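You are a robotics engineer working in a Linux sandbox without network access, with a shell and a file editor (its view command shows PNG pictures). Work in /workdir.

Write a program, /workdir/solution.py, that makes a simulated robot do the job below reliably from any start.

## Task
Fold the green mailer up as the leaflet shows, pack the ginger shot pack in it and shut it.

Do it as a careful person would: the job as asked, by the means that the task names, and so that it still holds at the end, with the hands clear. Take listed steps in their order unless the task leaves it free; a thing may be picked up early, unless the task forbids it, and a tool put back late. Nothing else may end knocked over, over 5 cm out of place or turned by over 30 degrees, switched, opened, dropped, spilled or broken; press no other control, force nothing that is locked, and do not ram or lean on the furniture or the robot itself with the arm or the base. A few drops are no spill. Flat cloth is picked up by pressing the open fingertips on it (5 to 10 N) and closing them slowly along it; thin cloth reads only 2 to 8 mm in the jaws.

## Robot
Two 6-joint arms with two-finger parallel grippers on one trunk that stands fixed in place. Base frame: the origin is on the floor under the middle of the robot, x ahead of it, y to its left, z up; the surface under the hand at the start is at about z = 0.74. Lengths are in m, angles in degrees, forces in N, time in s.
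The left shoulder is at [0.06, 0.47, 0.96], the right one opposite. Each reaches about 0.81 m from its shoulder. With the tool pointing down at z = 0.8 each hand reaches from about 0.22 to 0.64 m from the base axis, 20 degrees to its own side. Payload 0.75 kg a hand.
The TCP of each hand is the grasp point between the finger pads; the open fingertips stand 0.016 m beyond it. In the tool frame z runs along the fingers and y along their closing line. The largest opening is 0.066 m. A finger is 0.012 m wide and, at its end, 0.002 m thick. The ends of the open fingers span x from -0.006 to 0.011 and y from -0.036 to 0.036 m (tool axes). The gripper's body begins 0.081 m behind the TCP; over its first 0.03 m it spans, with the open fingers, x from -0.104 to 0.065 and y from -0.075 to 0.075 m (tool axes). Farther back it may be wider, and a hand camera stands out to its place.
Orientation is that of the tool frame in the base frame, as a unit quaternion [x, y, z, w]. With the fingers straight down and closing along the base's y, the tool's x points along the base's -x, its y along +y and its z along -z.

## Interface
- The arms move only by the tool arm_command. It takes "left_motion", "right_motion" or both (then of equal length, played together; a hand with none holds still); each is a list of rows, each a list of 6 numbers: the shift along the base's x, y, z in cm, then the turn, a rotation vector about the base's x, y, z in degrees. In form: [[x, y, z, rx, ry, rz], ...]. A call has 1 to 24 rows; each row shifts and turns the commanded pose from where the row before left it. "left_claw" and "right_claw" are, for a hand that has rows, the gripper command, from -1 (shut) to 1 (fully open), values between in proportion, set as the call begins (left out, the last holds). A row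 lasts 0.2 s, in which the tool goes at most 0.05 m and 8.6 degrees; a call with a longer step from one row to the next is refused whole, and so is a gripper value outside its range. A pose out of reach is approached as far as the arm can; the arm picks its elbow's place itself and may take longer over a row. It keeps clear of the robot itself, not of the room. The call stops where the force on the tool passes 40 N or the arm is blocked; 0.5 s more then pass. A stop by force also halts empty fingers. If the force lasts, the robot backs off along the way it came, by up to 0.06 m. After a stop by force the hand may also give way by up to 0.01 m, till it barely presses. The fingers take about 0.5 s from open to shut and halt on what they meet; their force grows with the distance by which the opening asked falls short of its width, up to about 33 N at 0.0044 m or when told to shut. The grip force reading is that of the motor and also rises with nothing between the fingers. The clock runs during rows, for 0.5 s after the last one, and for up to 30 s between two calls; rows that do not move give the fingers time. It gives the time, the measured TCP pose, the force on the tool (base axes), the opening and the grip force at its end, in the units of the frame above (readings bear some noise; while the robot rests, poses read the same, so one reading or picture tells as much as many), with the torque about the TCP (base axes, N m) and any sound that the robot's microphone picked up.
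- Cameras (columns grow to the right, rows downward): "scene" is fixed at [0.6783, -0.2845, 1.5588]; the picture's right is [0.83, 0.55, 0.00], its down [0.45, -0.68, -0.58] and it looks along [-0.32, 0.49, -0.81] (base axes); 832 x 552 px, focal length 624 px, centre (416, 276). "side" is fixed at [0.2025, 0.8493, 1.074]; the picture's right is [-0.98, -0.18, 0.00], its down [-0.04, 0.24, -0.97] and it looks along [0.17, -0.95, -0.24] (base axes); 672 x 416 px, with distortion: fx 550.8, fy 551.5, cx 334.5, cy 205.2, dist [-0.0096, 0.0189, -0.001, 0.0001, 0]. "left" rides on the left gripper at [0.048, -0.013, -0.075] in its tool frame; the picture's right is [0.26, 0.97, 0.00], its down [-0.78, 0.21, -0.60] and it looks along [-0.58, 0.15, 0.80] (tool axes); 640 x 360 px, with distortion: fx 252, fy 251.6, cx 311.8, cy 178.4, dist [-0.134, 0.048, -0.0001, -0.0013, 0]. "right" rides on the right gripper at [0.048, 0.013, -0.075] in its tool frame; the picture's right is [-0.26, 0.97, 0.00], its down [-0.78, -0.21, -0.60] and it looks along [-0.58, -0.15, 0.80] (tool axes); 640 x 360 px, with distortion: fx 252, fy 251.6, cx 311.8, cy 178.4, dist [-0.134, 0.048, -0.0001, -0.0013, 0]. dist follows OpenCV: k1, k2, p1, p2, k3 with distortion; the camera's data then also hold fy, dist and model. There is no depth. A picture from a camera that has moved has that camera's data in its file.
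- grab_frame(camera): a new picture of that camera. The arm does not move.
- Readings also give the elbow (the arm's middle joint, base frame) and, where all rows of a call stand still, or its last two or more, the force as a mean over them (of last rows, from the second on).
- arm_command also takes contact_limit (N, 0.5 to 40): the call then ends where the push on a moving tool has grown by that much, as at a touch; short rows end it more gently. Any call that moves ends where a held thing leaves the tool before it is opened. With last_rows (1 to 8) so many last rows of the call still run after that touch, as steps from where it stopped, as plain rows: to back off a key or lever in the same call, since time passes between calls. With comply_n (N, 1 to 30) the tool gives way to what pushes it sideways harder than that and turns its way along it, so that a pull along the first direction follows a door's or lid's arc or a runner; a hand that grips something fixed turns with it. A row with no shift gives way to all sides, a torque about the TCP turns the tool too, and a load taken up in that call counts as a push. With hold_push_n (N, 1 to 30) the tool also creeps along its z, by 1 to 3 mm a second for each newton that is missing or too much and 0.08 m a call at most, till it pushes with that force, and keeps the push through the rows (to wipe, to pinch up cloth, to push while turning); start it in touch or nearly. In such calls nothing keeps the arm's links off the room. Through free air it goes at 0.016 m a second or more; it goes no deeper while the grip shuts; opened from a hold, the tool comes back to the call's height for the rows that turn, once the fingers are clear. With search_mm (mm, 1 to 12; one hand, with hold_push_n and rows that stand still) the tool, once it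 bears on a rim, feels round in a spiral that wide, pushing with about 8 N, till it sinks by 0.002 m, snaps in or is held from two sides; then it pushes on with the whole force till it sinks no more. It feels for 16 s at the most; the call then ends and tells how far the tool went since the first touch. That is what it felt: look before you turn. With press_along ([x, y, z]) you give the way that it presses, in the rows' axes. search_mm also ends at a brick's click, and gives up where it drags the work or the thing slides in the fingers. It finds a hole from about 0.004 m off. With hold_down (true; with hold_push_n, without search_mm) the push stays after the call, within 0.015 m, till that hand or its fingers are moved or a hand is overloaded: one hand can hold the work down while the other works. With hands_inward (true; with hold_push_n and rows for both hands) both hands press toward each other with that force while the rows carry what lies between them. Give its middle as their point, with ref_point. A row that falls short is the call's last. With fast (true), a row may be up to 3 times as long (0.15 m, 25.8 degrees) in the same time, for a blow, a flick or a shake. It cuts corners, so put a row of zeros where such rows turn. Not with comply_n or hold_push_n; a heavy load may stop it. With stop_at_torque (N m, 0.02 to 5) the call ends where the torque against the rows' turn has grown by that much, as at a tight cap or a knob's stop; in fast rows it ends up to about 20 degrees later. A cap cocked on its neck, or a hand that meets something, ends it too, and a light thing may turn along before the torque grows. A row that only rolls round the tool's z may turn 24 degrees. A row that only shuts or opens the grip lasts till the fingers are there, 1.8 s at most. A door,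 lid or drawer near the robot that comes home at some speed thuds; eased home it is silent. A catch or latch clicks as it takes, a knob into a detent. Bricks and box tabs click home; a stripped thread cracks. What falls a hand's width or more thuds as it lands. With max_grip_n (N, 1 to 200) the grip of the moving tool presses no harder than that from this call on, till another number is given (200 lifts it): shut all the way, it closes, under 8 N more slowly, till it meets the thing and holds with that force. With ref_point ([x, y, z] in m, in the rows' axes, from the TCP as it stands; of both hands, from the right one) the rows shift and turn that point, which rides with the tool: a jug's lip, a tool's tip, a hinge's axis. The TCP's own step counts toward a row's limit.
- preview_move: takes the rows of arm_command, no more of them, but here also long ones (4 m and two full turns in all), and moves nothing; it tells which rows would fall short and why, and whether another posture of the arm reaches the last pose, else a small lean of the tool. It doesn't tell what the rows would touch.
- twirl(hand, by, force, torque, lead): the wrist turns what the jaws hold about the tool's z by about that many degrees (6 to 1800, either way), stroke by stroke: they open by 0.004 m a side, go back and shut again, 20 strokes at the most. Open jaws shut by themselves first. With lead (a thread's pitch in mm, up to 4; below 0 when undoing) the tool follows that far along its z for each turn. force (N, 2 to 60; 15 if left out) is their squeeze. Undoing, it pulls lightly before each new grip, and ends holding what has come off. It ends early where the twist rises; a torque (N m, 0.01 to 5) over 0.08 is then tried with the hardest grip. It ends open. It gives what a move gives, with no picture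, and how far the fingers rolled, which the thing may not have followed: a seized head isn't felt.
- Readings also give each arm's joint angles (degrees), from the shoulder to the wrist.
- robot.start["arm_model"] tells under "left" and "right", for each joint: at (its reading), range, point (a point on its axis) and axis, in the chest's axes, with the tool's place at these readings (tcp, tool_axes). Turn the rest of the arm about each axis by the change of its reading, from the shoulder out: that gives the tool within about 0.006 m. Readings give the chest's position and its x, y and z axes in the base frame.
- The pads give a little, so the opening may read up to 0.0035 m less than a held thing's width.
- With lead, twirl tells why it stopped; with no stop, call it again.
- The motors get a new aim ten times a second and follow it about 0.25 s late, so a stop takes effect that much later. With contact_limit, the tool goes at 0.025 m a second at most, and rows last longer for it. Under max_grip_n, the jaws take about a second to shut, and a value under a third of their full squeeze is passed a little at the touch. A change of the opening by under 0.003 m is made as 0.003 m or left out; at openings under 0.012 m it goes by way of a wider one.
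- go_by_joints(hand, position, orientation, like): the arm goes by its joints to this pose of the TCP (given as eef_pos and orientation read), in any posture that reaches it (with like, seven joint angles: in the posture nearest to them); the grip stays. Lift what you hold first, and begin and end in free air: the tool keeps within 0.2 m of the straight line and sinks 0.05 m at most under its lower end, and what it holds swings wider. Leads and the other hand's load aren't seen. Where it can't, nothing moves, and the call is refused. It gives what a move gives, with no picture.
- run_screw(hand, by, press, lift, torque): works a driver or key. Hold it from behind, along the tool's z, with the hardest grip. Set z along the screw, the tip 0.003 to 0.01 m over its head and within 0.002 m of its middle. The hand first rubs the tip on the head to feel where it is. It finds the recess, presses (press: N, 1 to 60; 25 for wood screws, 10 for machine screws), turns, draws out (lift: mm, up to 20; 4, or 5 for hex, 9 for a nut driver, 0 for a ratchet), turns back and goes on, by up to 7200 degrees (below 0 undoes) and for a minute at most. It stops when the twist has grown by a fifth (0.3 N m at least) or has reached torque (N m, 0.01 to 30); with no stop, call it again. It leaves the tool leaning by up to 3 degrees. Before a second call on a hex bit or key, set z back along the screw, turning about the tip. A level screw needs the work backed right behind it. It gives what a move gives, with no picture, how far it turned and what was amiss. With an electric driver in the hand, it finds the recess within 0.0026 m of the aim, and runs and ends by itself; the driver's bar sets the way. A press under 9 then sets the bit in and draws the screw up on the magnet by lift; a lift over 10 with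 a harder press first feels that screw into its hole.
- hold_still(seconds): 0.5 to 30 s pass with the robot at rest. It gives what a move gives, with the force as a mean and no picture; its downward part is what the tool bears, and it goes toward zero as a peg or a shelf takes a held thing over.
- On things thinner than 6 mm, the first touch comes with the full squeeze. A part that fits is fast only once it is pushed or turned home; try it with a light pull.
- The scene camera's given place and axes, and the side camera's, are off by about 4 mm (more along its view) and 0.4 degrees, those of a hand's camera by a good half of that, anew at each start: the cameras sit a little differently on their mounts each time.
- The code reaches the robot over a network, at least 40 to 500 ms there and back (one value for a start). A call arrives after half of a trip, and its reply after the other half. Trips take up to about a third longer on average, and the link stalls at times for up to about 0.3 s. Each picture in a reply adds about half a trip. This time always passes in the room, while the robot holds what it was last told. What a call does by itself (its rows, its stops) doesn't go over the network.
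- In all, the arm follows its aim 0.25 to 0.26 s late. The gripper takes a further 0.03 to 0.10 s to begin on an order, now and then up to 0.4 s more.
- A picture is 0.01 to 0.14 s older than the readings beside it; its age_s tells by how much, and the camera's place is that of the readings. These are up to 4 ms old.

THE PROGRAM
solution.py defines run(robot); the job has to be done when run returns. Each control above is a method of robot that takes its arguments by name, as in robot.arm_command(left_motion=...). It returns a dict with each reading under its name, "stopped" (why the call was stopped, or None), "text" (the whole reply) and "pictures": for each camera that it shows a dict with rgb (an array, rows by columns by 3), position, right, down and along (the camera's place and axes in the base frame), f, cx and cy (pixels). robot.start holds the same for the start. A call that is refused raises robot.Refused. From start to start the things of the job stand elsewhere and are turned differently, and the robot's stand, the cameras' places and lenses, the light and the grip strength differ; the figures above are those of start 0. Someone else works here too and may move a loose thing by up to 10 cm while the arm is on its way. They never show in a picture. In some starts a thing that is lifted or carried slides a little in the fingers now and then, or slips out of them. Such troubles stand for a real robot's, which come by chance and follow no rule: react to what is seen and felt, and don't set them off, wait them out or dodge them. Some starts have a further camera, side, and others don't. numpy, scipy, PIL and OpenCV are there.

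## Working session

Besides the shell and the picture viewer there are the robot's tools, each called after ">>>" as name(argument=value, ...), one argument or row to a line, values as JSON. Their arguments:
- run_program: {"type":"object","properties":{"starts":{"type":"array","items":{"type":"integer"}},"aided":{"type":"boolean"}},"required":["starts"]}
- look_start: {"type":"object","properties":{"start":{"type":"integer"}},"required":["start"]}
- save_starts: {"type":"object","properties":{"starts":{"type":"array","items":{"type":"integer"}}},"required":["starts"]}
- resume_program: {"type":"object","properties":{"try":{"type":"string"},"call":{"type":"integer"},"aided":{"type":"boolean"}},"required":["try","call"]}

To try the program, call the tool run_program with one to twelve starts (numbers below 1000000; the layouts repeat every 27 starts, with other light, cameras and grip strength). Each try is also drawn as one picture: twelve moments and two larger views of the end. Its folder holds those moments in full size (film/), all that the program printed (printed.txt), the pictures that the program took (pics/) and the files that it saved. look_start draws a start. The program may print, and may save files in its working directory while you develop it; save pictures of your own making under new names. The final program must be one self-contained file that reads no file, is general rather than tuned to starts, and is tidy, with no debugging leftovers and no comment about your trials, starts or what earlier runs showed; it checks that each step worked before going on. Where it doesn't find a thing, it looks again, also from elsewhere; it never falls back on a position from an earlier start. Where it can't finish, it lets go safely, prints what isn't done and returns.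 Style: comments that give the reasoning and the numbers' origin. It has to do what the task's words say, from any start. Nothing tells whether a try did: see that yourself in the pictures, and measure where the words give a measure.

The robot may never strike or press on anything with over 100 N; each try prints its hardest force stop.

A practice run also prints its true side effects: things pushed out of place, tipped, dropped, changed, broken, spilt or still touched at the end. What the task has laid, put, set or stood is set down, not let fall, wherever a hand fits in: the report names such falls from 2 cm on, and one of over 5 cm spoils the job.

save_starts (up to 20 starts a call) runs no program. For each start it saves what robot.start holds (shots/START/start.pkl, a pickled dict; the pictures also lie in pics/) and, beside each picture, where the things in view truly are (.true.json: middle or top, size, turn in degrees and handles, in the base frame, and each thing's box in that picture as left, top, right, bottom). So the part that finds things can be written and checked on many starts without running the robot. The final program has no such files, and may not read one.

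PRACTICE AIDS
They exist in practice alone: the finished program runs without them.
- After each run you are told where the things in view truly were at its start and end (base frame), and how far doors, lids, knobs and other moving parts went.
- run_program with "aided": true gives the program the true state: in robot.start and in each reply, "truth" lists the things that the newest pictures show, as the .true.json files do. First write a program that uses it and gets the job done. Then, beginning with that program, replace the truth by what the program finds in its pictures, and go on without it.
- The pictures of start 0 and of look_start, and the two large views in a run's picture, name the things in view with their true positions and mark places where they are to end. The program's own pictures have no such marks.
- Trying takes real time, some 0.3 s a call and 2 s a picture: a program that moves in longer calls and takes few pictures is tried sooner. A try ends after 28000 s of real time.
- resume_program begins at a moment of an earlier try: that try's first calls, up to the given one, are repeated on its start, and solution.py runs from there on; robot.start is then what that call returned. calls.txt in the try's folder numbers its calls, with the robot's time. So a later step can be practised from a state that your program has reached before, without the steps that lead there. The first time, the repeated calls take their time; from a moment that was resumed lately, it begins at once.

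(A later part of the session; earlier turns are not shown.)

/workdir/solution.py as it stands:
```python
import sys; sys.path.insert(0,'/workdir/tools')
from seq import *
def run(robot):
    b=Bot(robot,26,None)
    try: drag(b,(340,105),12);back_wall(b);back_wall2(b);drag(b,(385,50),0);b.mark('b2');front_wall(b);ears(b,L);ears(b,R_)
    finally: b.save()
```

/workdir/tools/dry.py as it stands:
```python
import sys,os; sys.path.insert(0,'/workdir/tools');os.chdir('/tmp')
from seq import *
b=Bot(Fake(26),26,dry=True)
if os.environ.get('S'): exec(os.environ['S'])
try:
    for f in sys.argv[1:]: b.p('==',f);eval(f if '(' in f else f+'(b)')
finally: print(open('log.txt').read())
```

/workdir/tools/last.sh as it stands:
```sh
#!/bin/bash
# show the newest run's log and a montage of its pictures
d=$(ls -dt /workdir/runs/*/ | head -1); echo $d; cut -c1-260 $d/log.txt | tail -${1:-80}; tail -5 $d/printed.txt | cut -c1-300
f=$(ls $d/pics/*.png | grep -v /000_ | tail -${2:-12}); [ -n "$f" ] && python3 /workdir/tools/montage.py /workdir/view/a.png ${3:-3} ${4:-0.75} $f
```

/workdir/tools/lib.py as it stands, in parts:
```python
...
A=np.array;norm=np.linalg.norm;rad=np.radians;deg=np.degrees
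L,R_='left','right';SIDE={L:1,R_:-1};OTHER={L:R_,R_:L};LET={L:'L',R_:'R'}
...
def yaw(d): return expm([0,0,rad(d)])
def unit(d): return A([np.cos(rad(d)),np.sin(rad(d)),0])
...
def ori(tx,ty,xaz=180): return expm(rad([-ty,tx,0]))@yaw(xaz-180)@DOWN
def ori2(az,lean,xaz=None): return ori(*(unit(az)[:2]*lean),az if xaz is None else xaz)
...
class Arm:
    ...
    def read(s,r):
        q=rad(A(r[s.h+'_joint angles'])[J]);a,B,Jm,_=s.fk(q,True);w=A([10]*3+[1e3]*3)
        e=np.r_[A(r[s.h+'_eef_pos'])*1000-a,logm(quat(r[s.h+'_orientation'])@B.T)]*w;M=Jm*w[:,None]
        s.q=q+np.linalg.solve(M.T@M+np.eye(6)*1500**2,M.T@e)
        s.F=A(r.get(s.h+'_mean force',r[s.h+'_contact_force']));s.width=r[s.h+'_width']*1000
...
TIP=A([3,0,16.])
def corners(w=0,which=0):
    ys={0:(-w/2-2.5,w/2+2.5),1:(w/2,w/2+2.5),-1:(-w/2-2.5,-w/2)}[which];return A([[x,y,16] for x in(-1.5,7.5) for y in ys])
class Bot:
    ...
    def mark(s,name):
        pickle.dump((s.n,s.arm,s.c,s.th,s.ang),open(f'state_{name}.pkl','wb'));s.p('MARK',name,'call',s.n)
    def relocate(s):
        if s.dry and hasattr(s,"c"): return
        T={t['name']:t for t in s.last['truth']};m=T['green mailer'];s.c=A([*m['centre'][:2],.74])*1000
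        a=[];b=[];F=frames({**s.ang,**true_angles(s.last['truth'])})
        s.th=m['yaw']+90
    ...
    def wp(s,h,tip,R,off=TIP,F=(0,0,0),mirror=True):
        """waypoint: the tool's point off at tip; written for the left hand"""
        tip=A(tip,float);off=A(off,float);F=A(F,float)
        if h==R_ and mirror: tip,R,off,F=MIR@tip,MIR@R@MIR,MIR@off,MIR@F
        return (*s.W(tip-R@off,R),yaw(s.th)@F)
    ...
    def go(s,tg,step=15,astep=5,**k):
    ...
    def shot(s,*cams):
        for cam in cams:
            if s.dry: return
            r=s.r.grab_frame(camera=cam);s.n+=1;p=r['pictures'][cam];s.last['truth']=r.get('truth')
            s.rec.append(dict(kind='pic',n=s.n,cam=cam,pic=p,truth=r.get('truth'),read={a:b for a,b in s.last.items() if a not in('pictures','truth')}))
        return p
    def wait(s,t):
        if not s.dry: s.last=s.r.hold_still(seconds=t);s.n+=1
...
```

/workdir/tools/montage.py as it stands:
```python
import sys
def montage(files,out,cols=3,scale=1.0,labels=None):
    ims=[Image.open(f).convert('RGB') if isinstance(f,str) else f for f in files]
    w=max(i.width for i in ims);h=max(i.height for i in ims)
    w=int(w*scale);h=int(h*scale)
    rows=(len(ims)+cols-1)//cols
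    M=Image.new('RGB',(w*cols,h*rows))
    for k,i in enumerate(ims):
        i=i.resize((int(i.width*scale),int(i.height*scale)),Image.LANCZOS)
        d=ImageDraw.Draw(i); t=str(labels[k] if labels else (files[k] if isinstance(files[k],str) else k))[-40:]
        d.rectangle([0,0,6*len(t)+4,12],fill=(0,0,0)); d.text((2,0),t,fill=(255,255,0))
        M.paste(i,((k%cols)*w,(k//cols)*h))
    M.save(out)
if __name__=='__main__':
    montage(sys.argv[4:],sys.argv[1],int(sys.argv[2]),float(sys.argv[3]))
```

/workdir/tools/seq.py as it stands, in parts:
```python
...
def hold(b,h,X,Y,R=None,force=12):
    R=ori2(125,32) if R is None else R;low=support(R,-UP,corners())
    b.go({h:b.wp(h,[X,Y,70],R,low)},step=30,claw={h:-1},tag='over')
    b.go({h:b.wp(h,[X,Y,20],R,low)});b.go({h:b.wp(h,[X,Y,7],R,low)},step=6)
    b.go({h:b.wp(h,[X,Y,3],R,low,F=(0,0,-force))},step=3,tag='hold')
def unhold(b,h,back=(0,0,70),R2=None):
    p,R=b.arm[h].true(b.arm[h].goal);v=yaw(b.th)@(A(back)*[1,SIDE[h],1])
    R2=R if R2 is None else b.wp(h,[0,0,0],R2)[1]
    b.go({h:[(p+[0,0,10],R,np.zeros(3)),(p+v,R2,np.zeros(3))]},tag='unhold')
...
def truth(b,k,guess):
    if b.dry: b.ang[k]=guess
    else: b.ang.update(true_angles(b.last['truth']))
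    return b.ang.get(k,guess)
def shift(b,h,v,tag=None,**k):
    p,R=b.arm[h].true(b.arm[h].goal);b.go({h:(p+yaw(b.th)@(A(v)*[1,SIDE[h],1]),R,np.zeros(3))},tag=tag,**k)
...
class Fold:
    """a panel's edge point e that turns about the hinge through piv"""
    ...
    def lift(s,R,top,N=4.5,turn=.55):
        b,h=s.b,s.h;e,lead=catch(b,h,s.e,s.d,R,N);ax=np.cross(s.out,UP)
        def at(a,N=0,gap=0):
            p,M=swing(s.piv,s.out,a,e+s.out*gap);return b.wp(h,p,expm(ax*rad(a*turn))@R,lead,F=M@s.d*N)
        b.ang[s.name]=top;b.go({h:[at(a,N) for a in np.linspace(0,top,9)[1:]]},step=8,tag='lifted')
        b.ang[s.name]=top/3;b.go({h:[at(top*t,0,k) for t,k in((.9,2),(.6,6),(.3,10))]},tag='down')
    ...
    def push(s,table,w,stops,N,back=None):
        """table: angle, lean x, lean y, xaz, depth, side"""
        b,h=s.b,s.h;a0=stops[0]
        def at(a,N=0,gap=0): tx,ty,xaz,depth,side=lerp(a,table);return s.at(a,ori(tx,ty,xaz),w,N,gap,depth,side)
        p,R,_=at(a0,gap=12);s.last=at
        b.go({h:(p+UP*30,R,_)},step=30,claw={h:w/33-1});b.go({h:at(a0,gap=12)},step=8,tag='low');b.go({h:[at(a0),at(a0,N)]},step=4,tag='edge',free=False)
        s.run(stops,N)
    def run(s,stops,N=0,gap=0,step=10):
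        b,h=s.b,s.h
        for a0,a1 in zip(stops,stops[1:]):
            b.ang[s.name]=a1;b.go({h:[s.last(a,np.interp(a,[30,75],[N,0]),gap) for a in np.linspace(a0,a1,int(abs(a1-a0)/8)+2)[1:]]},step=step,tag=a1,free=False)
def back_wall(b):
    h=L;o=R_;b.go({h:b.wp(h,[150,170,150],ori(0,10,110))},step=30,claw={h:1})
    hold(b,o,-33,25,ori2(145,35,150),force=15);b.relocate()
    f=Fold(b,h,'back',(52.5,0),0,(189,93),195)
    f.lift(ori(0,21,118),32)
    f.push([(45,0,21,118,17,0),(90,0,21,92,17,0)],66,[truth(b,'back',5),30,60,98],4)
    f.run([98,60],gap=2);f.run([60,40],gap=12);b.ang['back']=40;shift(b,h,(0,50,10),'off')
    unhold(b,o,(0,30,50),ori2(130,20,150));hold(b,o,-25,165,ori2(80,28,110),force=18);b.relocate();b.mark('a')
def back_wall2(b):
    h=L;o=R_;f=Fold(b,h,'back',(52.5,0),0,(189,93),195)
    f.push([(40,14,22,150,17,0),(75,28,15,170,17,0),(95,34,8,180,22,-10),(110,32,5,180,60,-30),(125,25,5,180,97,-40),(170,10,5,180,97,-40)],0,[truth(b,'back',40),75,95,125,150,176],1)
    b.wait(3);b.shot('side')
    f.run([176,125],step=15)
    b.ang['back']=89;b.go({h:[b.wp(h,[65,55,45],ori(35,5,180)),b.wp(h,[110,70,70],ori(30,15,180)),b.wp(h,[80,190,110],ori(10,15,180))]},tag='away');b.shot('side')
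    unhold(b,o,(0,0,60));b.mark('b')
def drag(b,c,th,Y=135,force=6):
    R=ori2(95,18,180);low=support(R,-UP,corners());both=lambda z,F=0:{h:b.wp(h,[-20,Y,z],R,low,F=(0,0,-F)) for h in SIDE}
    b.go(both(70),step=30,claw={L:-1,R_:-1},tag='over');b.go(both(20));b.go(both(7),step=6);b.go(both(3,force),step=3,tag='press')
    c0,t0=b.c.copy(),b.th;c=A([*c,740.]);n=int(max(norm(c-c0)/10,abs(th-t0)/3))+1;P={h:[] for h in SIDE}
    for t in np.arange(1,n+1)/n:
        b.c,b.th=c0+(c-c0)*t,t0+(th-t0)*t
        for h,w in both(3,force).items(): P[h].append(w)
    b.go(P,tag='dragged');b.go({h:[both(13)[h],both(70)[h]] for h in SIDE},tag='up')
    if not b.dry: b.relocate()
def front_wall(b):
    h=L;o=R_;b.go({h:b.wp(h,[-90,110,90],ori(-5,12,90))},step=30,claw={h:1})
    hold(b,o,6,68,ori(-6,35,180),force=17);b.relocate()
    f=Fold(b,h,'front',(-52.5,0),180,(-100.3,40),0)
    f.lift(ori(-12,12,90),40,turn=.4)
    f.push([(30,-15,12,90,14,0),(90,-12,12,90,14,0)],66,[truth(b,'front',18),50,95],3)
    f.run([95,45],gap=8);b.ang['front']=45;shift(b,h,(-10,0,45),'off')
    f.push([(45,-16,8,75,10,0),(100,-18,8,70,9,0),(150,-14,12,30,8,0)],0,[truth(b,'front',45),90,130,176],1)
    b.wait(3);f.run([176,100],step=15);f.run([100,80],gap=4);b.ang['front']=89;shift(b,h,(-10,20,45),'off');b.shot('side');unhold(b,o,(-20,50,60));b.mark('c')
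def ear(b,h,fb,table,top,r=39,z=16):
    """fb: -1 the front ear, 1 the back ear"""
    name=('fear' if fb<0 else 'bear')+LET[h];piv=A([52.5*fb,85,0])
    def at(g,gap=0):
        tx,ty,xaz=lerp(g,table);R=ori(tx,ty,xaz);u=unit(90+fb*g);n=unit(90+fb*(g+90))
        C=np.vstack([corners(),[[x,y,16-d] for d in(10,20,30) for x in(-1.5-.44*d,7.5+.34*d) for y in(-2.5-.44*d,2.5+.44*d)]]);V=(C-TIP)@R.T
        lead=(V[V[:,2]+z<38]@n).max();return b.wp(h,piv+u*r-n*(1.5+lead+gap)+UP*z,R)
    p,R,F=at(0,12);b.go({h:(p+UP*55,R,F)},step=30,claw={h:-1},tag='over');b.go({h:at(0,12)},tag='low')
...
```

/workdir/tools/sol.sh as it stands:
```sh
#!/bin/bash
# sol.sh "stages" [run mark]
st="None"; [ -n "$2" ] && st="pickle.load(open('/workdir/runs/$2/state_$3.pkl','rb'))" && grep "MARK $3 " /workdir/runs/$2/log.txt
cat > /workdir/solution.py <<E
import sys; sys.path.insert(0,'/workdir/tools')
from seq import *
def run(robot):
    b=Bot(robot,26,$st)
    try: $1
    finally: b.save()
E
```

```bash
cd /workdir; tools/last.sh 130 0 | grep -vE "^[0-9]+ (over|low|off|near|seat|up|unhold) .*\| [-0-9, ]*$" | sed -E 's/ F\([^)]*\)//g'; python3 tools/crop.py - 1.2 3 side
```

```text
/workdir/runs/022_start26/
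4 press l(-20,134,3) e(-0.5,1.3,-1.0) r(-21,133,3) e(-0.9,0.5,-0.4) | 0,0,2 0 0 
5 dragged l(-21,133,2) e(-1.3,0.4,-1.3) r(-20,133,4) e(-0.3,0.8,-0.2) | 14,-9,2 -7 0 
11 hold r(-31,22,6) e(-0.8,-0.9,0.6) | 1,-0,1 0 0 
16 edge l(162,75,8) e(-0.1,0.2,0.5) | 0,0,1 0 0 
  stall 0.0 z 1.1 free 7.4
18 lifted l(140,78,68) e(-1.0,2.9,-3.7) | -2,0,1 1 0 back=20 lid=14 wingL=6
19 down l(169,72,31) e(-0.6,-2.4,1.9) | -2,0,1 1 0 back=3 lid=-1 wingL=0
22 edge l(160,75,8) e(-1.5,-0.1,-0.0) | -2,0,1 1 0 
23 30 l(145,80,55) e(0.6,4.8,-3.6) | -4,1,1 2 0 back=16 lid=9 wingL=5
24 60 l(94,83,104) e(1.3,4.0,-3.3) | -4,1,1 2 0 back=45 lid=14 wingL=6
25 98 l(3,90,120) e(-1.0,2.1,-2.4) | -4,1,1 2 0 back=88 lid=10 wingL=3
26 60 l(93,80,106) e(-0.5,1.4,-3.2) | -4,1,1 2 0 back=53 lid=3
27 40 l(140,74,84) e(-0.6,-0.4,-2.0) | -4,1,1 2 0 back=40 lid=1
33 hold r(-25,161,6) e(0.5,0.8,0.4) | -4,1,2 3 0 
MARK a call 33
36 edge l(166,92,66) e(-0.9,-0.6,-1.9) | 0,0,2 0 0 
37 75 l(92,95,112) e(0.4,0.5,-1.6) | 0,0,3 0 1 back=71 lid=4
38 95 l(48,84,113) e(0.4,1.2,-0.6) | -11,3,2 3 0 back=84
39 125 l(35,52,31) e(-0.5,1.4,-1.4) | -24,4,2 8 0 back=87 lid=6
40 150 l(26,51,21) e(2.5,0.8,0.1) | -25,4,2 8 0 back=98
41 176 l(12,52,8) e(2.9,1.3,1.5) | -37,4,2 12 0 back=105
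44 125 l(36,51,33) e(0.7,0.4,0.3) | -39,4,2 13 0 back=82 lid=4
45 away l(80,189,109) e(0.4,-1.5,-1.0) | -39,4,2 13 0 back=57 lid=1
MARK b call 47
51 press l(-23,134,2) e(-3.4,1.2,-1.6) r(-20,133,4) e(0.2,0.7,-0.2) | -39,3,2 12 0 
52 dragged l(-21,133,3) e(-0.6,0.2,-1.0) r(-21,132,4) e(-1.3,-0.9,0.5) | -40,7,2 13 0 back=55
MARK b2 call 53
58 hold r(10,66,4) e(-0.4,0.0,-0.9) | 0,1,1 0 0 
  NOTE 60 left hand out of reach, approached as far as the arm can row 1 (row 1: the arm would meet the robot's body; short by 0.009 m and 0.0 degrees)
  NOTE 61 left hand out of reach, approached as far as the arm can row 1 (row 1: the arm would meet the robot's body; short by 0.018 m and 1.0 degrees)
  NOTE 63 left hand out of reach, approached as far as the arm can row 1 (row 1: the arm would meet the robot's body; short by 0.008 m and 1.0 degrees)
63 edge l(-75,38,32) e(-7.4,-2.9,23.7) | 0,0,1 0 0 
  stall -6.9 z 23.4 free 5.6
65 lifted l(-57,43,52) e(1.1,2.7,20.1) | 0,0,1 0 0 
66 down l(-91,36,44) e(-11.5,-4.7,25.6) | 0,0,1 0 0 
  NOTE 68 left hand out of reach, approached as far as the arm can row 2 (row 2: the arm would meet the robot's body; short by 0.009 m and 0.0 degrees)
  NOTE 69 left hand out of reach, approached as far as the arm can row 1 (row 1: the arm would meet the robot's body; short by 0.015 m and 1.0 degrees)
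69 edge l(-81,41,35) e(-16.6,0.5,24.2) | 0,0,1 0 0 
70 50 l(-62,40,58) e(-12.8,-1.2,26.2) | 0,0,1 0 0 
71 95 l(-29,40,64) e(-10.6,3.9,21.4) | 0,0,1 0 0 
72 45 l(-76,42,56) e(-18.1,0.7,21.8) | 0,0,1 0 0 
    return self._answer()
           ~~~~~~~~~~~~^^
Refused: row 1 steps farther than a row can; nothing moved
['059_side.png', '063_side.png']
```

View /workdir/view/a.png

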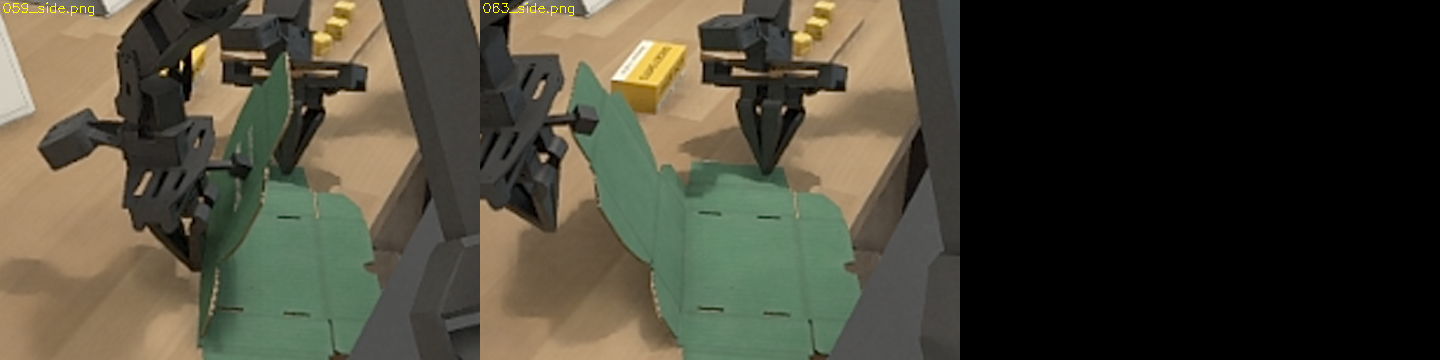

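```bash
cd /workdir; python3 - <<'E'
s=open('tools/seq.py').read()
a=s.index("def back_wall2(b):");b=s.index("def drag(")
s=s[:a]+'''def back_wall2(b):
    h=L;o=R_;f=Fold(b,h,'back',(52.5,0),0,(244,40),180)
    f.push([(40,10,22,150,17,0),(70,24,14,170,17,0),(95,28,8,180,20,-30),(128,18,5,180,25,-50),(134,18,5,180,95,-50),(142,18,5,180,152,-40),(170,8,5,180,152,-30)],0,[truth(b,'back',40),70,95,128,134,142,160,176],1)
    b.wait(3);b.shot('side')
    f.run([176,140],step=15)
    b.ang['back']=89;b.go({h:[b.wp(h,[45,10,40],ori(25,5,180)),b.wp(h,[70,20,50],ori(30,5,180)),b.wp(h,[110,60,70],ori(25,15,180)),b.wp(h,[80,190,110],ori(10,15,180))]},tag='away');b.shot('side')
    unhold(b,o,(0,0,60));b.relocate();b.mark('b')
'''+s[b:]
s=s.replace("R=ori2(95,18,180);low","R=ori2(115,15,115);low")
open('tools/seq.py','w').write(s)
E
python3 tools/dry.py "drag(b,(340,105),12)" back_wall back_wall2 "drag(b,(385,50),0)" 2>&1| cut -c1-150 | grep -v None | tail -20;  tools/sol.sh "back_wall2(b);drag(b,(385,50),0);b.mark('b2');front_wall(b);ears(b,L);ears(b,R_)" 022_start26 a
cat > tools/lg.sh <<'E'
#!/bin/bash
/workdir/tools/last.sh ${1:-130} 0 | grep -vE "^[0-9]+ (over|low|off|near|seat|up|unhold|beside) .*\| [-0-9, ]*$" | sed -E 's/ F\([^)]*\)//g'
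E
chmod +x tools/lg.sh
```

```text
== back_wall2
low l 4 table 158 hands 204 reach 564 wrist 76 minx 999 l:tuck* 24 r:innerR* 25 20 76 -2
edge l 4 table 150 hands 196 reach 556 wrist 73 minx 999 l:tuck* 14 r:innerR* 25 20 73 -2
70 l 12 table 157 hands 174 reach 553 wrist 75 minx 999 l:tuck* 14 r:innerR* 25 21 91 27
95 l 12 table 200 hands 113 reach 547 wrist 92 minx 999 l:tuck* 14 r:wingR 17 21 93 46
128 l 13 table 182 hands 45 reach 533 wrist 75 minx 999 l:tuck* 17 r:wingR 19 15 75 56
134 l 8 table 120 hands 24 reach 495 wrist 70 minx 350 l:tuck* 24 r:innerR* 25 15 70 50
142 l 6 table 75 hands 26 reach 504 wrist 67 minx 329 l:lid* 27 r:innerR* 25 15 67 45
160 l 3 table 71 hands 46 reach 496 wrist 58 minx 331 l:lid* 30 r:innerR* 25 10 58 48
176 l 3 table 64 hands 50 reach 475 wrist 52 minx 294 l:lid* 34 r:innerR* 25 8 52 51
140 l 6 table 67 hands 38 reach 500 wrist 54 minx 325 l:lid* 28 r:innerR* 25 15 68 47
away l 20 table 83 hands 46 reach 543 wrist 58 minx 356 l:lid* 33 r:wingR 16 17 58 17
unhold r 9 table 47 hands 253 reach 460 wrist 43 minx 284 l:wingL* 72 r:wingR 19 38 48 -60
MARK b call 0
== drag(b,(385,50),0)
over l r 14 table 107 hands 86 reach 484 wrist 28 minx 328 l:tuck 21 r:tuck 24 1 28 -12 11 46 -27
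press l r 2 table 61 hands 86 reach 480 wrist 14 minx 202 l:lid 15 r:lid 15 6 14 -18 12 38 -29
dragged l r 8 table 61 hands 86 reach 475 wrist 16 minx 211 l:lid 15 r:wingR 4 10 27 -36 10 32 -21
up l r 6 table 66 hands 86 reach 448 wrist 27 minx 275 l:lid 15 r:lid 15 6 37 -32 9 41 -19

MARK a call 33
```

>>> resume_program(
  try="022_start26",
  call=33,
  aided=true,
)

```text
start 26: the program ran to its end; ended at 328 s after 108 calls; force stops 2, the hardest at 40 N; side effects: none; picture: runs/023_start26/film.png
truly, at the start (base frame, m): green mailer middle [0.358, 0.054, 0.741], turned -93.0 degrees; ginger shot pack middle [0.537, -0.212, 0.758], turned 97.0 degrees; green mailer inside top [0.362, 0.054, 0.743], turned -93.0 degrees; kale wad middle [0.481, -0.35, 0.764], turned -85.0 degrees; pineapple cube middle [0.41, -0.375, 0.764], turned -111.0 degrees; green mailer right inner wall middle [0.35, -0.112, 0.741], turned to 0.0 degrees (shut 90.0, open 0.0); green mailer right wall top middle [0.351, -0.085, 0.741], turned to 0.0 degrees (shut 90.0, open 0.0); kale wad middle [0.477, -0.407, 0.764], turned -98.0 degrees; pineapple cube middle [0.405, -0.435, 0.764], turned -97.0 degrees; green mailer right back ear middle [0.428, -0.057, 0.741], turned to 0.0 degrees (shut 90.0, open 0.0); green mailer right outer wall middle [0.353, -0.058, 0.741], turned to 0.0 degrees (shut 90.0, open 0.0); green mailer front wall middle [0.282, 0.058, 0.741], turned to 0.0 degrees (shut 90.0, open 0.0); small chopping board middle [0.445, -0.435, 0.746], turned -90.0 degrees; green mailer left front ear middle [0.288, 0.165, 0.741], turned to -0.0 degrees (shut 90.0, open 0.0); green mailer right lid wing middle [0.506, -0.047, 0.741], turned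 to 0.0 degrees (shut 90.0, open 0.0); green mailer right front ear middle [0.278, -0.05, 0.741], turned to -0.0 degrees (shut 90.0, open 0.0)
truly, at the end (base frame, m): green mailer middle [0.38, 0.105, 0.747], turned -101.0 degrees; ginger shot pack middle [0.537, -0.212, 0.758], turned 97.0 degrees; green mailer inside top [0.384, 0.104, 0.749], turned -101.0 degrees; green mailer left lid wing middle [0.426, 0.197, 0.831], turned to -1.4 degrees (shut 90.0, open 0.0); green mailer left back ear middle [0.442, 0.199, 0.765], turned to 35.5 degrees (shut 90.0, open 0.0); green mailer left outer wall middle [0.402, 0.215, 0.742], turned to 2.5 degrees (shut 90.0, open 0.0); green mailer left wall top middle [0.408, 0.242, 0.742], turned to 1.3 degrees (shut 90.0, open 0.0); green mailer right inner wall middle [0.347, -0.057, 0.743], turned to 2.4 degrees (shut 90.0, open 0.0); green mailer left inner wall middle [0.413, 0.268, 0.742], turned to 0.2 degrees (shut 90.0, open 0.0); green mailer lid middle [0.408, 0.105, 0.835], turned to 45.9 degrees (shut 90.0, open 0.0); green mailer tuck flap middle [0.365, 0.116, 0.89], turned to 0.5 degrees (shut 90.0, open 0.0); green mailer right wall top middle [0.353, -0.031, 0.745], turned to 2.6 degrees (shut 90.0, open 0.0); green mailer left front ear middle [0.328, 0.225, 0.742], turned to 1.9 degrees (shut 90.0, open 0.0); green mailer right back ear middle [0.412, -0.009, 0.776], turned to 4.4 degrees (shut 90.0, open 0.0); green mailer right lid wing middle [0.387, 0.013, 0.84], turned to 6.6 degrees (shut 90.0, open 0.0); green mailer right outer wall middle [0.358, -0.005, 0.749], turned to -11.9 degrees (shut 90.0, open 0.0)
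truly, parts that move: green mailer right inner wall turns from 90 (shut) to 0 (open) degrees: 0 at the start, 0 to 2.8 on the way, 2.4 at the end; green mailer right wall top turns from 90 (shut) to 0 (open) degrees: 0 at the start, -0.3 to 3.3 on the way, 2.6 at the end; green mailer right back ear turns from 90 (shut) to 0 (open) degrees: 0 at the start, -17 to 15.5 on the way, 4.4 at the end; green mailer right outer wall turns from 90 (shut) to 0 (open) degrees: 0 at the start, -38 to 0.5 on the way, -11.9 at the end; green mailer front wall turns from 90 (shut) to 0 (open) degrees: 0 at the start, 0 to 1 on the way, 0.1 at the end; green mailer left front ear turns from 90 (shut) to 0 (open) degrees: -0 at the start, -0 to 11.9 on the way, 1.9 at the end; green mailer right lid wing turns from 90 (shut) to 0 (open) degrees: 0 at the start, 0 to 17.5 on the way, 6.6 at the end; green mailer right front ear turns from 90 (shut) to 0 (open) degrees: -0 at the start, -0 to 1.1 on the way, 1 at the end
```

```bash
cd /workdir; tools/lg.sh; python3 tools/crop.py - 1.2 4 side
```

```text
/workdir/runs/023_start26/
35 low l(218,41,109) e(-1.6,0.9,-2.4) | 0,0,2 0 0 back=39
36 edge l(209,40,100) e(-0.9,0.5,-3.7) | 0,0,2 0 0 
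37 70 l(123,43,158) e(0.6,1.3,-3.4) | 0,0,2 0 1 back=66 lid=4
38 95 l(45,11,168) e(1.9,1.4,-2.5) | 0,0,2 0 0 back=89 lid=7
39 128 l(-43,-12,131) e(1.5,0.3,-1.3) | 0,0,2 0 0 back=122
40 134 l(-10,-13,70) e(-0.4,-0.1,-0.2) | 0,0,2 0 0 back=131
41 142 l(27,-6,30) e(0.5,-3.7,4.1) | 0,0,2 0 0 back=137 lid=1 bearL=-3 bearR=-3
42 160 l(25,-4,27) e(5.1,-7.8,11.9) | -3,1,2 1 0 back=139 bearL=-6 bearR=-6
43 176 l(21,-2,26) e(12.3,-9.4,19.5) | -6,2,2 2 0 back=142 bearL=-11 bearR=-11
46 140 l(21,-4,35) e(4.2,1.4,-0.7) | -11,3,2 3 0 back=128 bearL=-5 bearR=-5
47 away l(81,190,108) e(1.0,0.2,-2.1) | -11,3,2 3 0 back=84
MARK b call 49
53 press l(-20,133,3) e(-2.1,2.1,-1.3) r(-20,131,5) e(-2.1,-0.1,0.6) | 0,0,2 0 0 
54 dragged l(-19,131,4) e(-0.7,0.3,-0.1) r(-19,129,5) e(-0.8,-1.9,1.2) | -1,5,2 2 0 
MARK b2 call 55
57 over r(12,66,72) e(2.0,-0.3,0.3) | 0,0,2 0 0 back=81
60 hold r(13,67,5) e(2.2,0.9,-0.3) | 0,0,1 0 0 
65 edge l(-68,41,8) e(0.1,0.3,-0.6) | 0,0,1 0 0 
  stall 0.2 z -0.6 free 5.4
67 lifted l(-52,44,28) e(3.7,3.0,-1.8) | 2,-0,1 -1 0 
68 down l(-77,41,18) e(-0.6,0.6,0.8) | 2,-0,1 -1 0 
71 edge l(-65,41,10) e(-0.6,0.2,-1.4) | 2,-0,1 -2 0 
72 50 l(-48,42,29) e(1.4,0.7,-2.7) | 4,-0,1 -3 0 
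73 95 l(-18,37,43) e(0.7,0.4,-0.1) | 4,-0,1 -3 0 
74 45 l(-55,41,34) e(2.5,0.5,-0.5) | 4,-0,1 -3 0 
  NOTE 76 left hand out of reach, approached as far as the arm can row 4 (row 4: the arm would meet the robot's body; short by 0.004 m and 1.0 degrees)
  NOTE 77 left hand out of reach, approached as far as the arm can row 1 (row 1: the arm would meet the robot's body; short by 0.01 m and 1.0 degrees)
  NOTE 78 left hand out of reach, approached as far as the arm can row 1 (row 1: the arm would meet the robot's body; short by 0.016 m and 1.0 degrees)
78 edge l(-114,37,34) e(-8.9,0.8,32.5) | 4,-0,1 -3 0 
79 90 l(-68,39,71) e(-10.2,2.7,31.7) | 4,-0,1 -3 0 
80 130 l(-42,40,62) e(-9.5,1.4,30.9) | 4,-0,1 -3 0 
81 176 l(-18,44,37) e(-10.4,4.0,29.8) | 4,-0,1 -3 0 
83 100 l(-60,37,72) e(-8.8,0.6,33.3) | 4,-0,1 -3 0 
84 80 l(-77,37,75) e(-9.9,0.8,32.6) | 4,-0,1 -3 0 
MARK c call 87
92 hold r(-18,162,5) e(-0.7,0.8,0.2) | 2,-2,2 -4 0 
95 45 l(32,128,19) e(-6.8,1.1,2.7) | 1,0,2 0 0 back=83 bearL=38
96 90 l(1,99,16) e(-12.6,-4.8,-0.3) | 1,0,2 0 0 bearL=36
97 125 l(-1,66,13) e(-16.0,-3.3,-2.9) | 1,0,2 0 0 
98 155 l(14,48,12) e(-15.2,-4.9,-3.9) | 1,0,2 0 0 
101 back l(1,109,13) e(-14.9,-3.2,-2.7) | 1,0,2 0 0 
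105 45 l(-28,119,14) e(2.2,0.8,-1.6) | 1,0,2 0 0 
106 90 l(-11,101,12) e(2.2,1.7,-3.5) | 1,0,2 0 0 
107 125 l(-8,79,11) e(2.0,0.7,-5.0) | 1,0,2 0 0 
108 160 l(-20,56,10) e(2.2,0.8,-6.4) | 1,0,2 0 0 
111 back l(-14,107,12) e(1.5,2.4,-4.2) | 1,0,2 0 0 
MARK dL call 114
119 hold l(-22,163,4) e(-4.4,2.6,-0.9) | -1,-3,2 0 0 
122 45 r(49,134,21) e(9.5,7.3,4.5) | -1,-0,3 0 1 back=99 outerL=-4 topL=3 bearR=16 wingR=17
123 90 r(40,129,25) e(26.7,25.2,8.9) | -0,4,21 -1 13 back=78 bearL=38 fearL=12 outerL=13 topL=0 bearR=4 outerR=-38 topR=3 innerR=3
STOP 124 stopped in row 3 (right hand): the force on the tool passed its limit at 40 N (the readings are from after the stop); the commanded pose is now the measured one
STOP 125 stopped in row 12 (right hand): the force on the tool passed its limit at 40 N (the readings are from after the stop); the commanded pose is now the measured one
128 back r(13,113,15) e(-3.1,1.0,-1.5) | -8,57,4 -9 2 bearL=36 fearL=2 outerL=2 outerR=-7 wingR=6
132 45 r(-30,121,15) e(0.0,2.7,-1.3) | -8,56,5 -9 2 
133 90 r(-12,102,16) e(1.1,2.8,-0.3) | -8,56,5 -9 2 
134 125 r(-9,80,16) e(1.3,2.4,-0.2) | -8,56,5 -9 2 back=89
135 160 r(-12,68,14) e(10.0,13.3,-1.8) | -4,61,11 -8 5 fearL=4 outerL=4 wingL=-5 outerR=-16 topR=1 wingR=14
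138 back r(-15,106,17) e(0.3,1.1,0.6) | -7,59,7 -9 3 wingL=-1 outerR=-12 wingR=7
141 unhold l(8,172,92) e(24.9,8.0,17.8) | -7,56,7 -9 3 lid=46 fearL=2
MARK dR call 141
['063_side.png', '067_side.png', '114_side.png', '131_side.png', '143_side.png', '162_side.png', '174_side.png']
```

View /workdir/view/a.png

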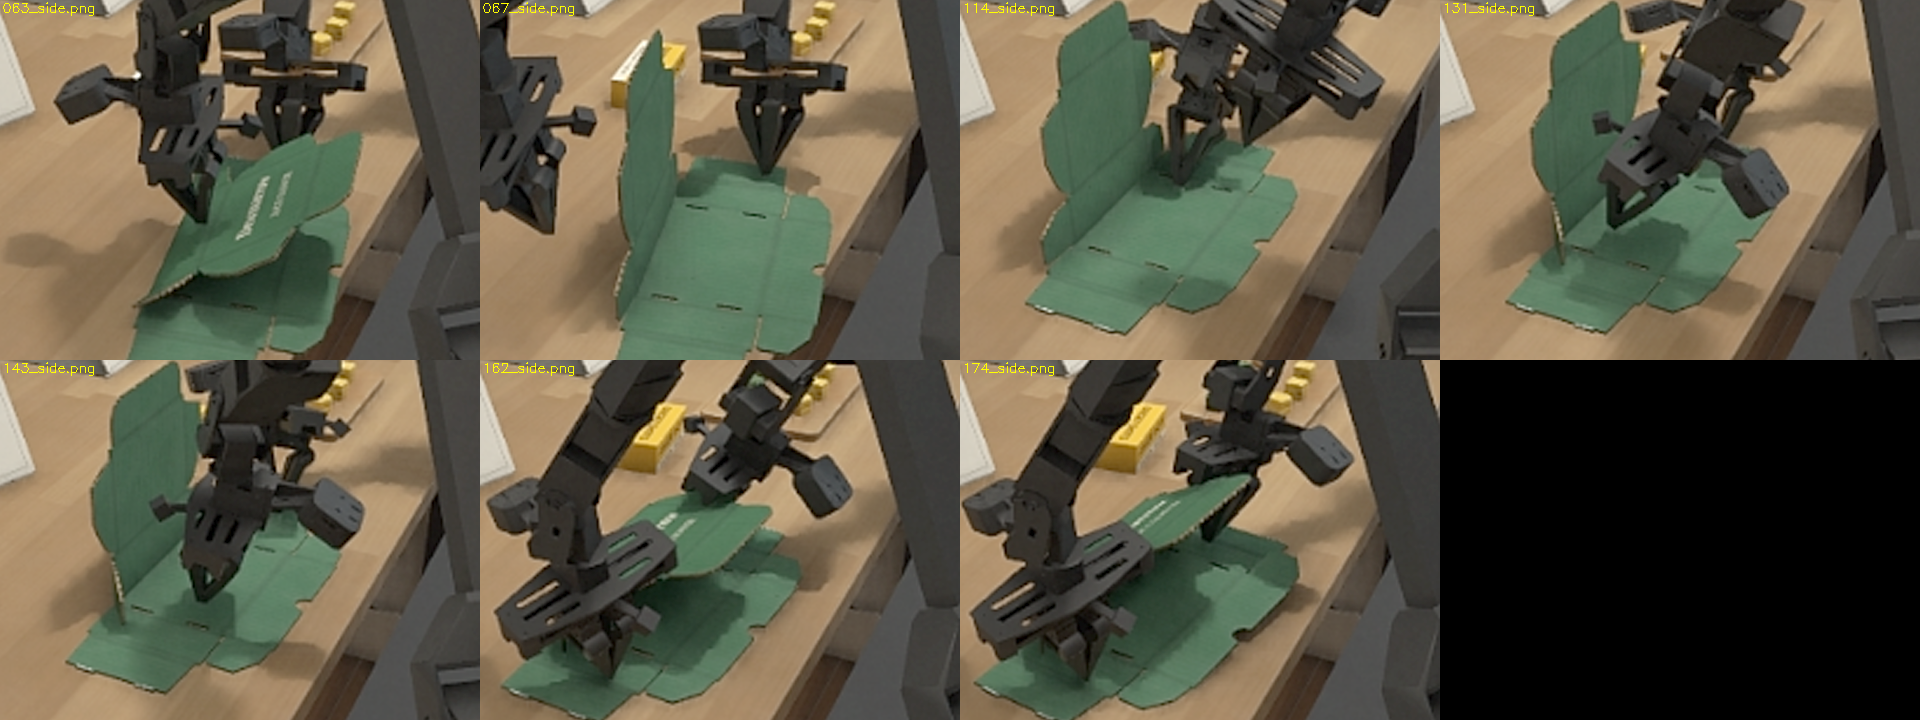

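```bash
cd /workdir; python3 - <<'E'
s=open('tools/seq.py').read()
a=s.index("def back_wall(b):");b=s.index("def drag(");c=s.index("def front_wall(")
drag=s[b:c].replace("    R=ori2(115,15,115);low","    b.relocate();R=ori2(115,15,115);low").replace("[-20,Y,z]","[-10,Y,z]")
s=s[:a]+drag+'''def back_wall(b):
    h=L;o=R_;b.go({h:b.wp(h,[150,170,150],ori(0,10,110))},step=30,claw={h:1})
    hold(b,o,-25,25,ori2(145,35,150),force=15);b.relocate()
    f=Fold(b,h,'back',(52.5,0),0,(189,93),195)
    f.lift(ori(0,18,118),30,N=4)
    f.push([(45,0,18,118,17,0),(90,5,18,92,17,0)],66,[truth(b,'back',5),30,60,92],3.5)
    f.run([92,60],gap=2);f.run([60,40],gap=12);b.ang['back']=37;shift(b,h,(0,60,10),'off')
    unhold(b,o,(-60,20,60),ori2(150,15,200));b.mark('a')
def front_wall(b):
    h=R_;o=L;b.go({h:b.wp(h,[-90,60,80],ori(-8,12,270))},step=30,claw={h:1})
    hold(b,o,28,10,ori(18,28,180),force=16);b.relocate()
    f=Fold(b,h,'front',(-52.5,0),180,(-100.3,40),0)
    f.lift(ori(-12,8,270),40,N=6,turn=.45)
    f.push([(30,-15,10,270,14,0),(90,-15,12,270,14,0)],66,[truth(b,'front',18),50,88],3)
    f.run([88,42],gap=8);b.ang['front']=42;shift(b,h,(-8,0,45),'off')
    f.push([(45,-16,14,270,10,0),(100,-18,18,270,9,0),(150,-18,20,270,8,0)],0,[truth(b,'front',45),90,130,150],1)
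    b.wait(6);b.shot('side');f.run([150,100],step=15);f.run([100,80],gap=4);b.ang['front']=85;shift(b,h,(-10,20,45),'off');b.shot('side');unhold(b,o,(0,120,70));b.mark('b')
def back_wall2(b):
    h=L;o=R_;b.go({o:b.wp(o,[-30,165,90],ori(0,15,200))},step=25)
    hold(b,o,-10,165,ori2(90,25,110),force=18);b.relocate();f=Fold(b,h,'back',(52.5,0),0,(244,40),180)
    f.push([(40,12,18,150,17,0),(70,24,14,170,17,0),(95,28,12,180,20,-25),(126,16,12,180,25,-35),(131,16,12,180,95,-35),(136,16,12,180,152,-30),(170,8,12,180,152,-30)],0,[truth(b,'back',37),70,95,126,131,136,152],1)
    b.wait(6);b.shot('side')
    f.run([152,136],step=15)
    b.ang['back']=84;b.go({h:[b.wp(h,[50,15,40],ori(28,10,180)),b.wp(h,[75,25,50],ori(32,10,180)),b.wp(h,[115,60,70],ori(28,15,180)),b.wp(h,[90,190,110],ori(10,15,180))]},tag='away');b.shot('side')
    unhold(b,o,(0,0,60));b.mark('c')
def ear(b,h,fb,R,top,z=18):
    """fb: -1 the front ear, 1 the back ear"""
    name=('fear' if fb<0 else 'bear')+LET[h];piv=A([52.5*fb,85,0])
    def at(g,r,gap=0):
        u=unit(90+fb*g);n=unit(90+fb*(g+90))
        C=np.vstack([corners(),[[x,y,16-d] for d in range(4,40,4) for x in(-1.5-.44*d,7.5+.34*d) for y in(-2.5-.44*d,2.5+.44*d)]]);V=(C-TIP)@R.T
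        lead=(V[V[:,2]+z<35]@n).max();return b.wp(h,piv+u*r-n*(1.5+lead+gap)+UP*z,R)
    p,Rw,F=at(0,39,10);b.go({h:(p+UP*50+yaw(b.th)@[0,15*SIDE[h],0],Rw,F)},step=30,claw={h:-1},tag='over');b.go({h:at(0,39,10)},tag='low')
    for g0,g1 in((0,45),(45,90),(90,125),(125,top)):
        b.ang[name]=g1;b.go({h:[at(g,37) for g in np.linspace(g0,g1,6)[1:]]},step=8,tag=g1,free=False)
    b.wait(4);b.shot('side');b.ang[name]=85
    b.go({h:[at(g,37,k) for g,k in((top-20,0),(top-40,0),(95,0),(80,3))]},tag='back');shift(b,h,(-15,20,50),'off')
def ears(b,h):
    o=OTHER[h];b.go({h:b.wp(h,[-10,175,80],ori(0,5,90))},step=25);b.go({h:b.wp(h,[0,150,80],ori(-22,5,15))},step=25)
    hold(b,o,-10,165,ori(0,20,150),force=16);b.relocate()
    ear(b,h,1,ori(-24,7,5),150);ear(b,h,-1,ori(-9,6,15),152);b.go({h:b.wp(h,[-20,170,80],ori(0,10,120))},step=25);unhold(b,o,(0,0,70));b.mark('d'+LET[h])
'''
open('tools/seq.py','w').write(s)
E
python3 tools/dry.py "drag(b,(342,100),30)" back_wall front_wall back_wall2 "drag(b,(400,40),0)" "ears(b,L)" 2>&1| cut -c1-130 | grep -v -E "None|near|edge|seat|stall"
```

```text
== drag(b,(342,100),30)
over l r 14 table 128 hands 86 reach 533 wrist 37 minx 999 l:innerL* 99 r:innerR* 99 8 37 -36 6 39 -11
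press l r 2 table 61 hands 86 reach 432 wrist 26 minx 251 l:innerL* 32 r:innerR* 32 12 26 -41 8 29 -12
dragged l r 12 table 61 hands 86 reach 529 wrist 15 minx 183 l:topL* 32 r:innerR* 32 -24 15 38 17 50 -53
up l r 6 table 66 hands 86 reach 532 wrist 16 minx 183 l:innerL* 37 r:innerR* 37 -15 29 28 15 58 -51
== back_wall
over r 8 table 109 hands 146 reach 524 wrist 22 minx 296 l:bearL* 189 r:base* 90 8 22 -1
hold r 4 table 42 hands 164 reach 485 wrist 14 minx 228 l:bearL* 189 r:base* 23 10 14 -4
lifted l 16 table 61 hands 70 reach 398 wrist 23 minx 358 l:wingL* 29 r:base* 23 -23 23 18
down l 5 table 79 hands 77 reach 395 wrist 23 minx 365 l:wingL* 30 r:base* 23 9 27 -16
low l 4 table 58 hands 124 reach 407 wrist 30 minx 375 l:wingL* 23 r:base* 23 17 30 -25
30 l 7 table 66 hands 96 reach 399 wrist 30 minx 366 l:wingL* 15 r:base* 23 13 34 -17
60 l 8 table 116 hands 67 reach 391 wrist 35 minx 384 l:tuck* 10 r:base* 23 11 40 -17
92 l 10 table 162 hands 59 reach 374 wrist 40 minx 999 l:tuck* 8 r:base* 23 11 41 -25
60 l 10 table 160 hands 60 reach 377 wrist 40 minx 999 l:tuck* 8 r:base* 23 10 40 -17
40 l 7 table 136 hands 73 reach 395 wrist 38 minx 999 l:tuck* 11 r:base* 23 11 38 -14
off l 5 table 138 hands 101 reach 385 wrist 37 minx 999 l:tuck* 26 r:base* 23 14 37 -22
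unhold r 15 table 45 hands 127 reach 488 wrist 14 minx 228 l:wingL* 62 r:base* 25 1 45 57
MARK a call 0
== front_wall
over l 14 table 94 hands 64 reach 394 wrist 38 minx 336 l:tuck 25 r:front* 107 46 38 29
hold l 4 table 27 hands 78 reach 393 wrist 32 minx 297 l:wingL 1 r:front* 107 58 32 14
lifted r 9 table 63 hands 10 reach 569 wrist 42 minx 214 l:wingL 1 r:front* 29 13 73 118
down r 6 table 74 hands 11 reach 564 wrist 48 minx 213 l:wingL 1 r:front* 34 7 48 121
low r 4 table 63 hands 52 reach 483 wrist 34 minx 205 l:wingL 1 r:front* 25 3 34 125
50 r 5 table 64 hands 33 reach 503 wrist 36 minx 217 l:wingL 1 r:front* 16 4 39 122
88 r 5 table 84 hands 17 reach 523 wrist 40 minx 242 l:wingL 1 r:front* 16 7 43 118
42 r 6 table 82 hands 21 reach 519 wrist 38 minx 221 l:wingL 1 r:front* 24 4 38 123
off r 4 table 93 hands 49 reach 493 wrist 39 minx 239 l:wingL 1 r:front* 35 3 43 124
low r 4 table 77 hands 82 reach 453 wrist 28 minx 187 l:wingL 1 r:front* 30 8 28 121
90 r 6 table 72 hands 52 reach 479 wrist 29 minx 198 l:wingL 1 r:front* 19 14 30 113
130 r 6 table 71 hands 33 reach 497 wrist 30 minx 233 l:wingL 1 r:front* 21 18 31 108
150 r 3 table 60 hands 26 reach 504 wrist 31 minx 248 l:wingL 1 r:front* 26 20 31 106
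100 r 7 table 65 hands 28 reach 502 wrist 30 minx 235 l:wingL 1 r:front* 21 15 30 112
80 r 3 table 85 hands 52 reach 481 wrist 30 minx 228 l:wingL 1 r:front* 25 12 30 115
off r 4 table 97 hands 68 reach 469 wrist 31 minx 250 l:wingL 1 r:front* 36 12 34 114
unhold l 13 table 30 hands 94 reach 393 wrist 32 minx 265 l:lid 1 r:front* 71 55 37 9
MARK b call 0
== back_wall2
over r 19 table 117 hands 204 reach 533 wrist 61 minx 405 l:wingL 76 r:fearR* 88 30 64 -70
hold r 5 table 50 hands 203 reach 531 wrist 58 minx 354 l:wingL 76 r:innerR* 27 32 58 -74
low l 4 table 154 hands 195 reach 506 wrist 64 minx 999 l:tuck* 25 r:innerR* 27 19 64 8
70 l 15 table 151 hands 166 reach 494 wrist 63 minx 999 l:tuck* 14 r:innerR* 27 24 76 36
95 l 12 table 199 hands 116 reach 485 wrist 76 minx 999 l:tuck* 13 r:wingR 18 27 76 54
126 l 12 table 183 hands 67 reach 480 wrist 58 minx 999 l:tuck* 15 r:wingR 18 17 58 68
131 l 8 table 121 hands 47 reach 446 wrist 51 minx 349 l:tuck* 20 r:innerR* 27 20 51 60
136 l 6 table 76 hands 46 reach 445 wrist 48 minx 313 l:lid* 23 r:innerR* 27 22 48 52
152 l 3 table 70 hands 57 reach 442 wrist 43 minx 302 l:lid* 26 r:innerR* 27 19 43 56
136 l 3 table 72 hands 57 reach 445 wrist 45 minx 306 l:lid* 24 r:innerR* 27 22 48 52
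away l 19 table 76 hands 63 reach 481 wrist 48 minx 334 l:lid* 30 r:wingR 18 20 48 34
unhold r 9 table 52 hands 248 reach 532 wrist 58 minx 356 l:wingL* 72 r:wingR 24 30 64 -70
MARK c call 0
== drag(b,(400,40),0)
over l r 14 table 111 hands 86 reach 532 wrist 29 minx 389 l:tuck 23 r:tuck 29 -15 29 28 15 58 -51
press l r 2 table 61 hands 86 reach 529 wrist 15 minx 183 l:lid 17 r:lid 17 -24 15 38 17 50 -53
dragged l r 11 table 61 hands 86 reach 520 wrist 16 minx 192 l:fearL* 11 r:wingR 1 9 30 -36 11 33 -24
up l r 6 table 66 hands 86 reach 457 wrist 31 minx 300 l:lid 18 r:lid 18 6 40 -32 10 42 -22
== ears(b,L)
over r 8 table 120 hands 142 reach 456 wrist 42 minx 383 l:tuck 64 r:tuck 26 26 43 -6
hold r 4 table 53 hands 188 reach 435 wrist 34 minx 328 l:tuck 64 r:wingR 16 31 34 -12
over l 4 table 110 hands 178 reach 443 wrist 32 minx 388 l:tuck 5 r:wingR 16 -23 32 -122
low l 4 table 60 hands 164 reach 450 wrist 27 minx 325 l:wingL 1 r:wingR 16 -27 27 -116
45 l 8 table 60 hands 164 reach 444 wrist 24 minx 276 l:wingL 0 r:wingR 16 -36 24 -104
90 l 9 table 60 hands 138 reach 414 wrist 24 minx 249 l:wingL 10 r:wingR 16 -38 26 -96
125 l 5 table 60 hands 111 reach 435 wrist 27 minx 248 l:bearL* 18 r:wingR 16 -36 29 -97
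150 l 5 table 60 hands 97 reach 452 wrist 30 minx 253 l:lid 17 r:wingR 16 -34 31 -100
back l 5 table 60 hands 108 reach 439 wrist 25 minx 249 l:bearL* 18 r:wingR 16 -39 25 -97
off l 4 table 72 hands 154 reach 401 wrist 25 minx 255 l:wingL 31 r:wingR 16 -33 28 -103
over l 4 table 114 hands 179 reach 381 wrist 31 minx 299 l:fearL* 54 r:wingR 16 -9 38 -111
low l 4 table 74 hands 175 reach 374 wrist 31 minx 254 l:fearL* 14 r:wingR 16 -11 31 -108
45 l 6 table 74 hands 159 reach 404 wrist 31 minx 262 l:fearL* 9 r:wingR 16 -9 34 -114
90 l 5 table 74 hands 134 reach 431 wrist 35 minx 299 l:fearL* 5 r:wingR 16 -9 38 -114
125 l 5 table 74 hands 114 reach 448 wrist 38 minx 313 l:fearL* 5 r:wingR 16 -9 40 -112
152 l 5 table 74 hands 100 reach 456 wrist 41 minx 306 l:fearL* 2 r:wingR 16 -9 41 -110
back l 4 table 74 hands 110 reach 451 wrist 37 minx 308 l:fearL* 5 r:wingR 16 -9 37 -114
off l 4 table 87 hands 148 reach 419 wrist 38 minx 305 l:fearL* 19 r:wingR 16 -8 41 -115
unhold r 8 table 55 hands 187 reach 439 wrist 35 minx 328 l:tuck 40 r:wingR 17 26 43 -6
MARK dL call 0
```

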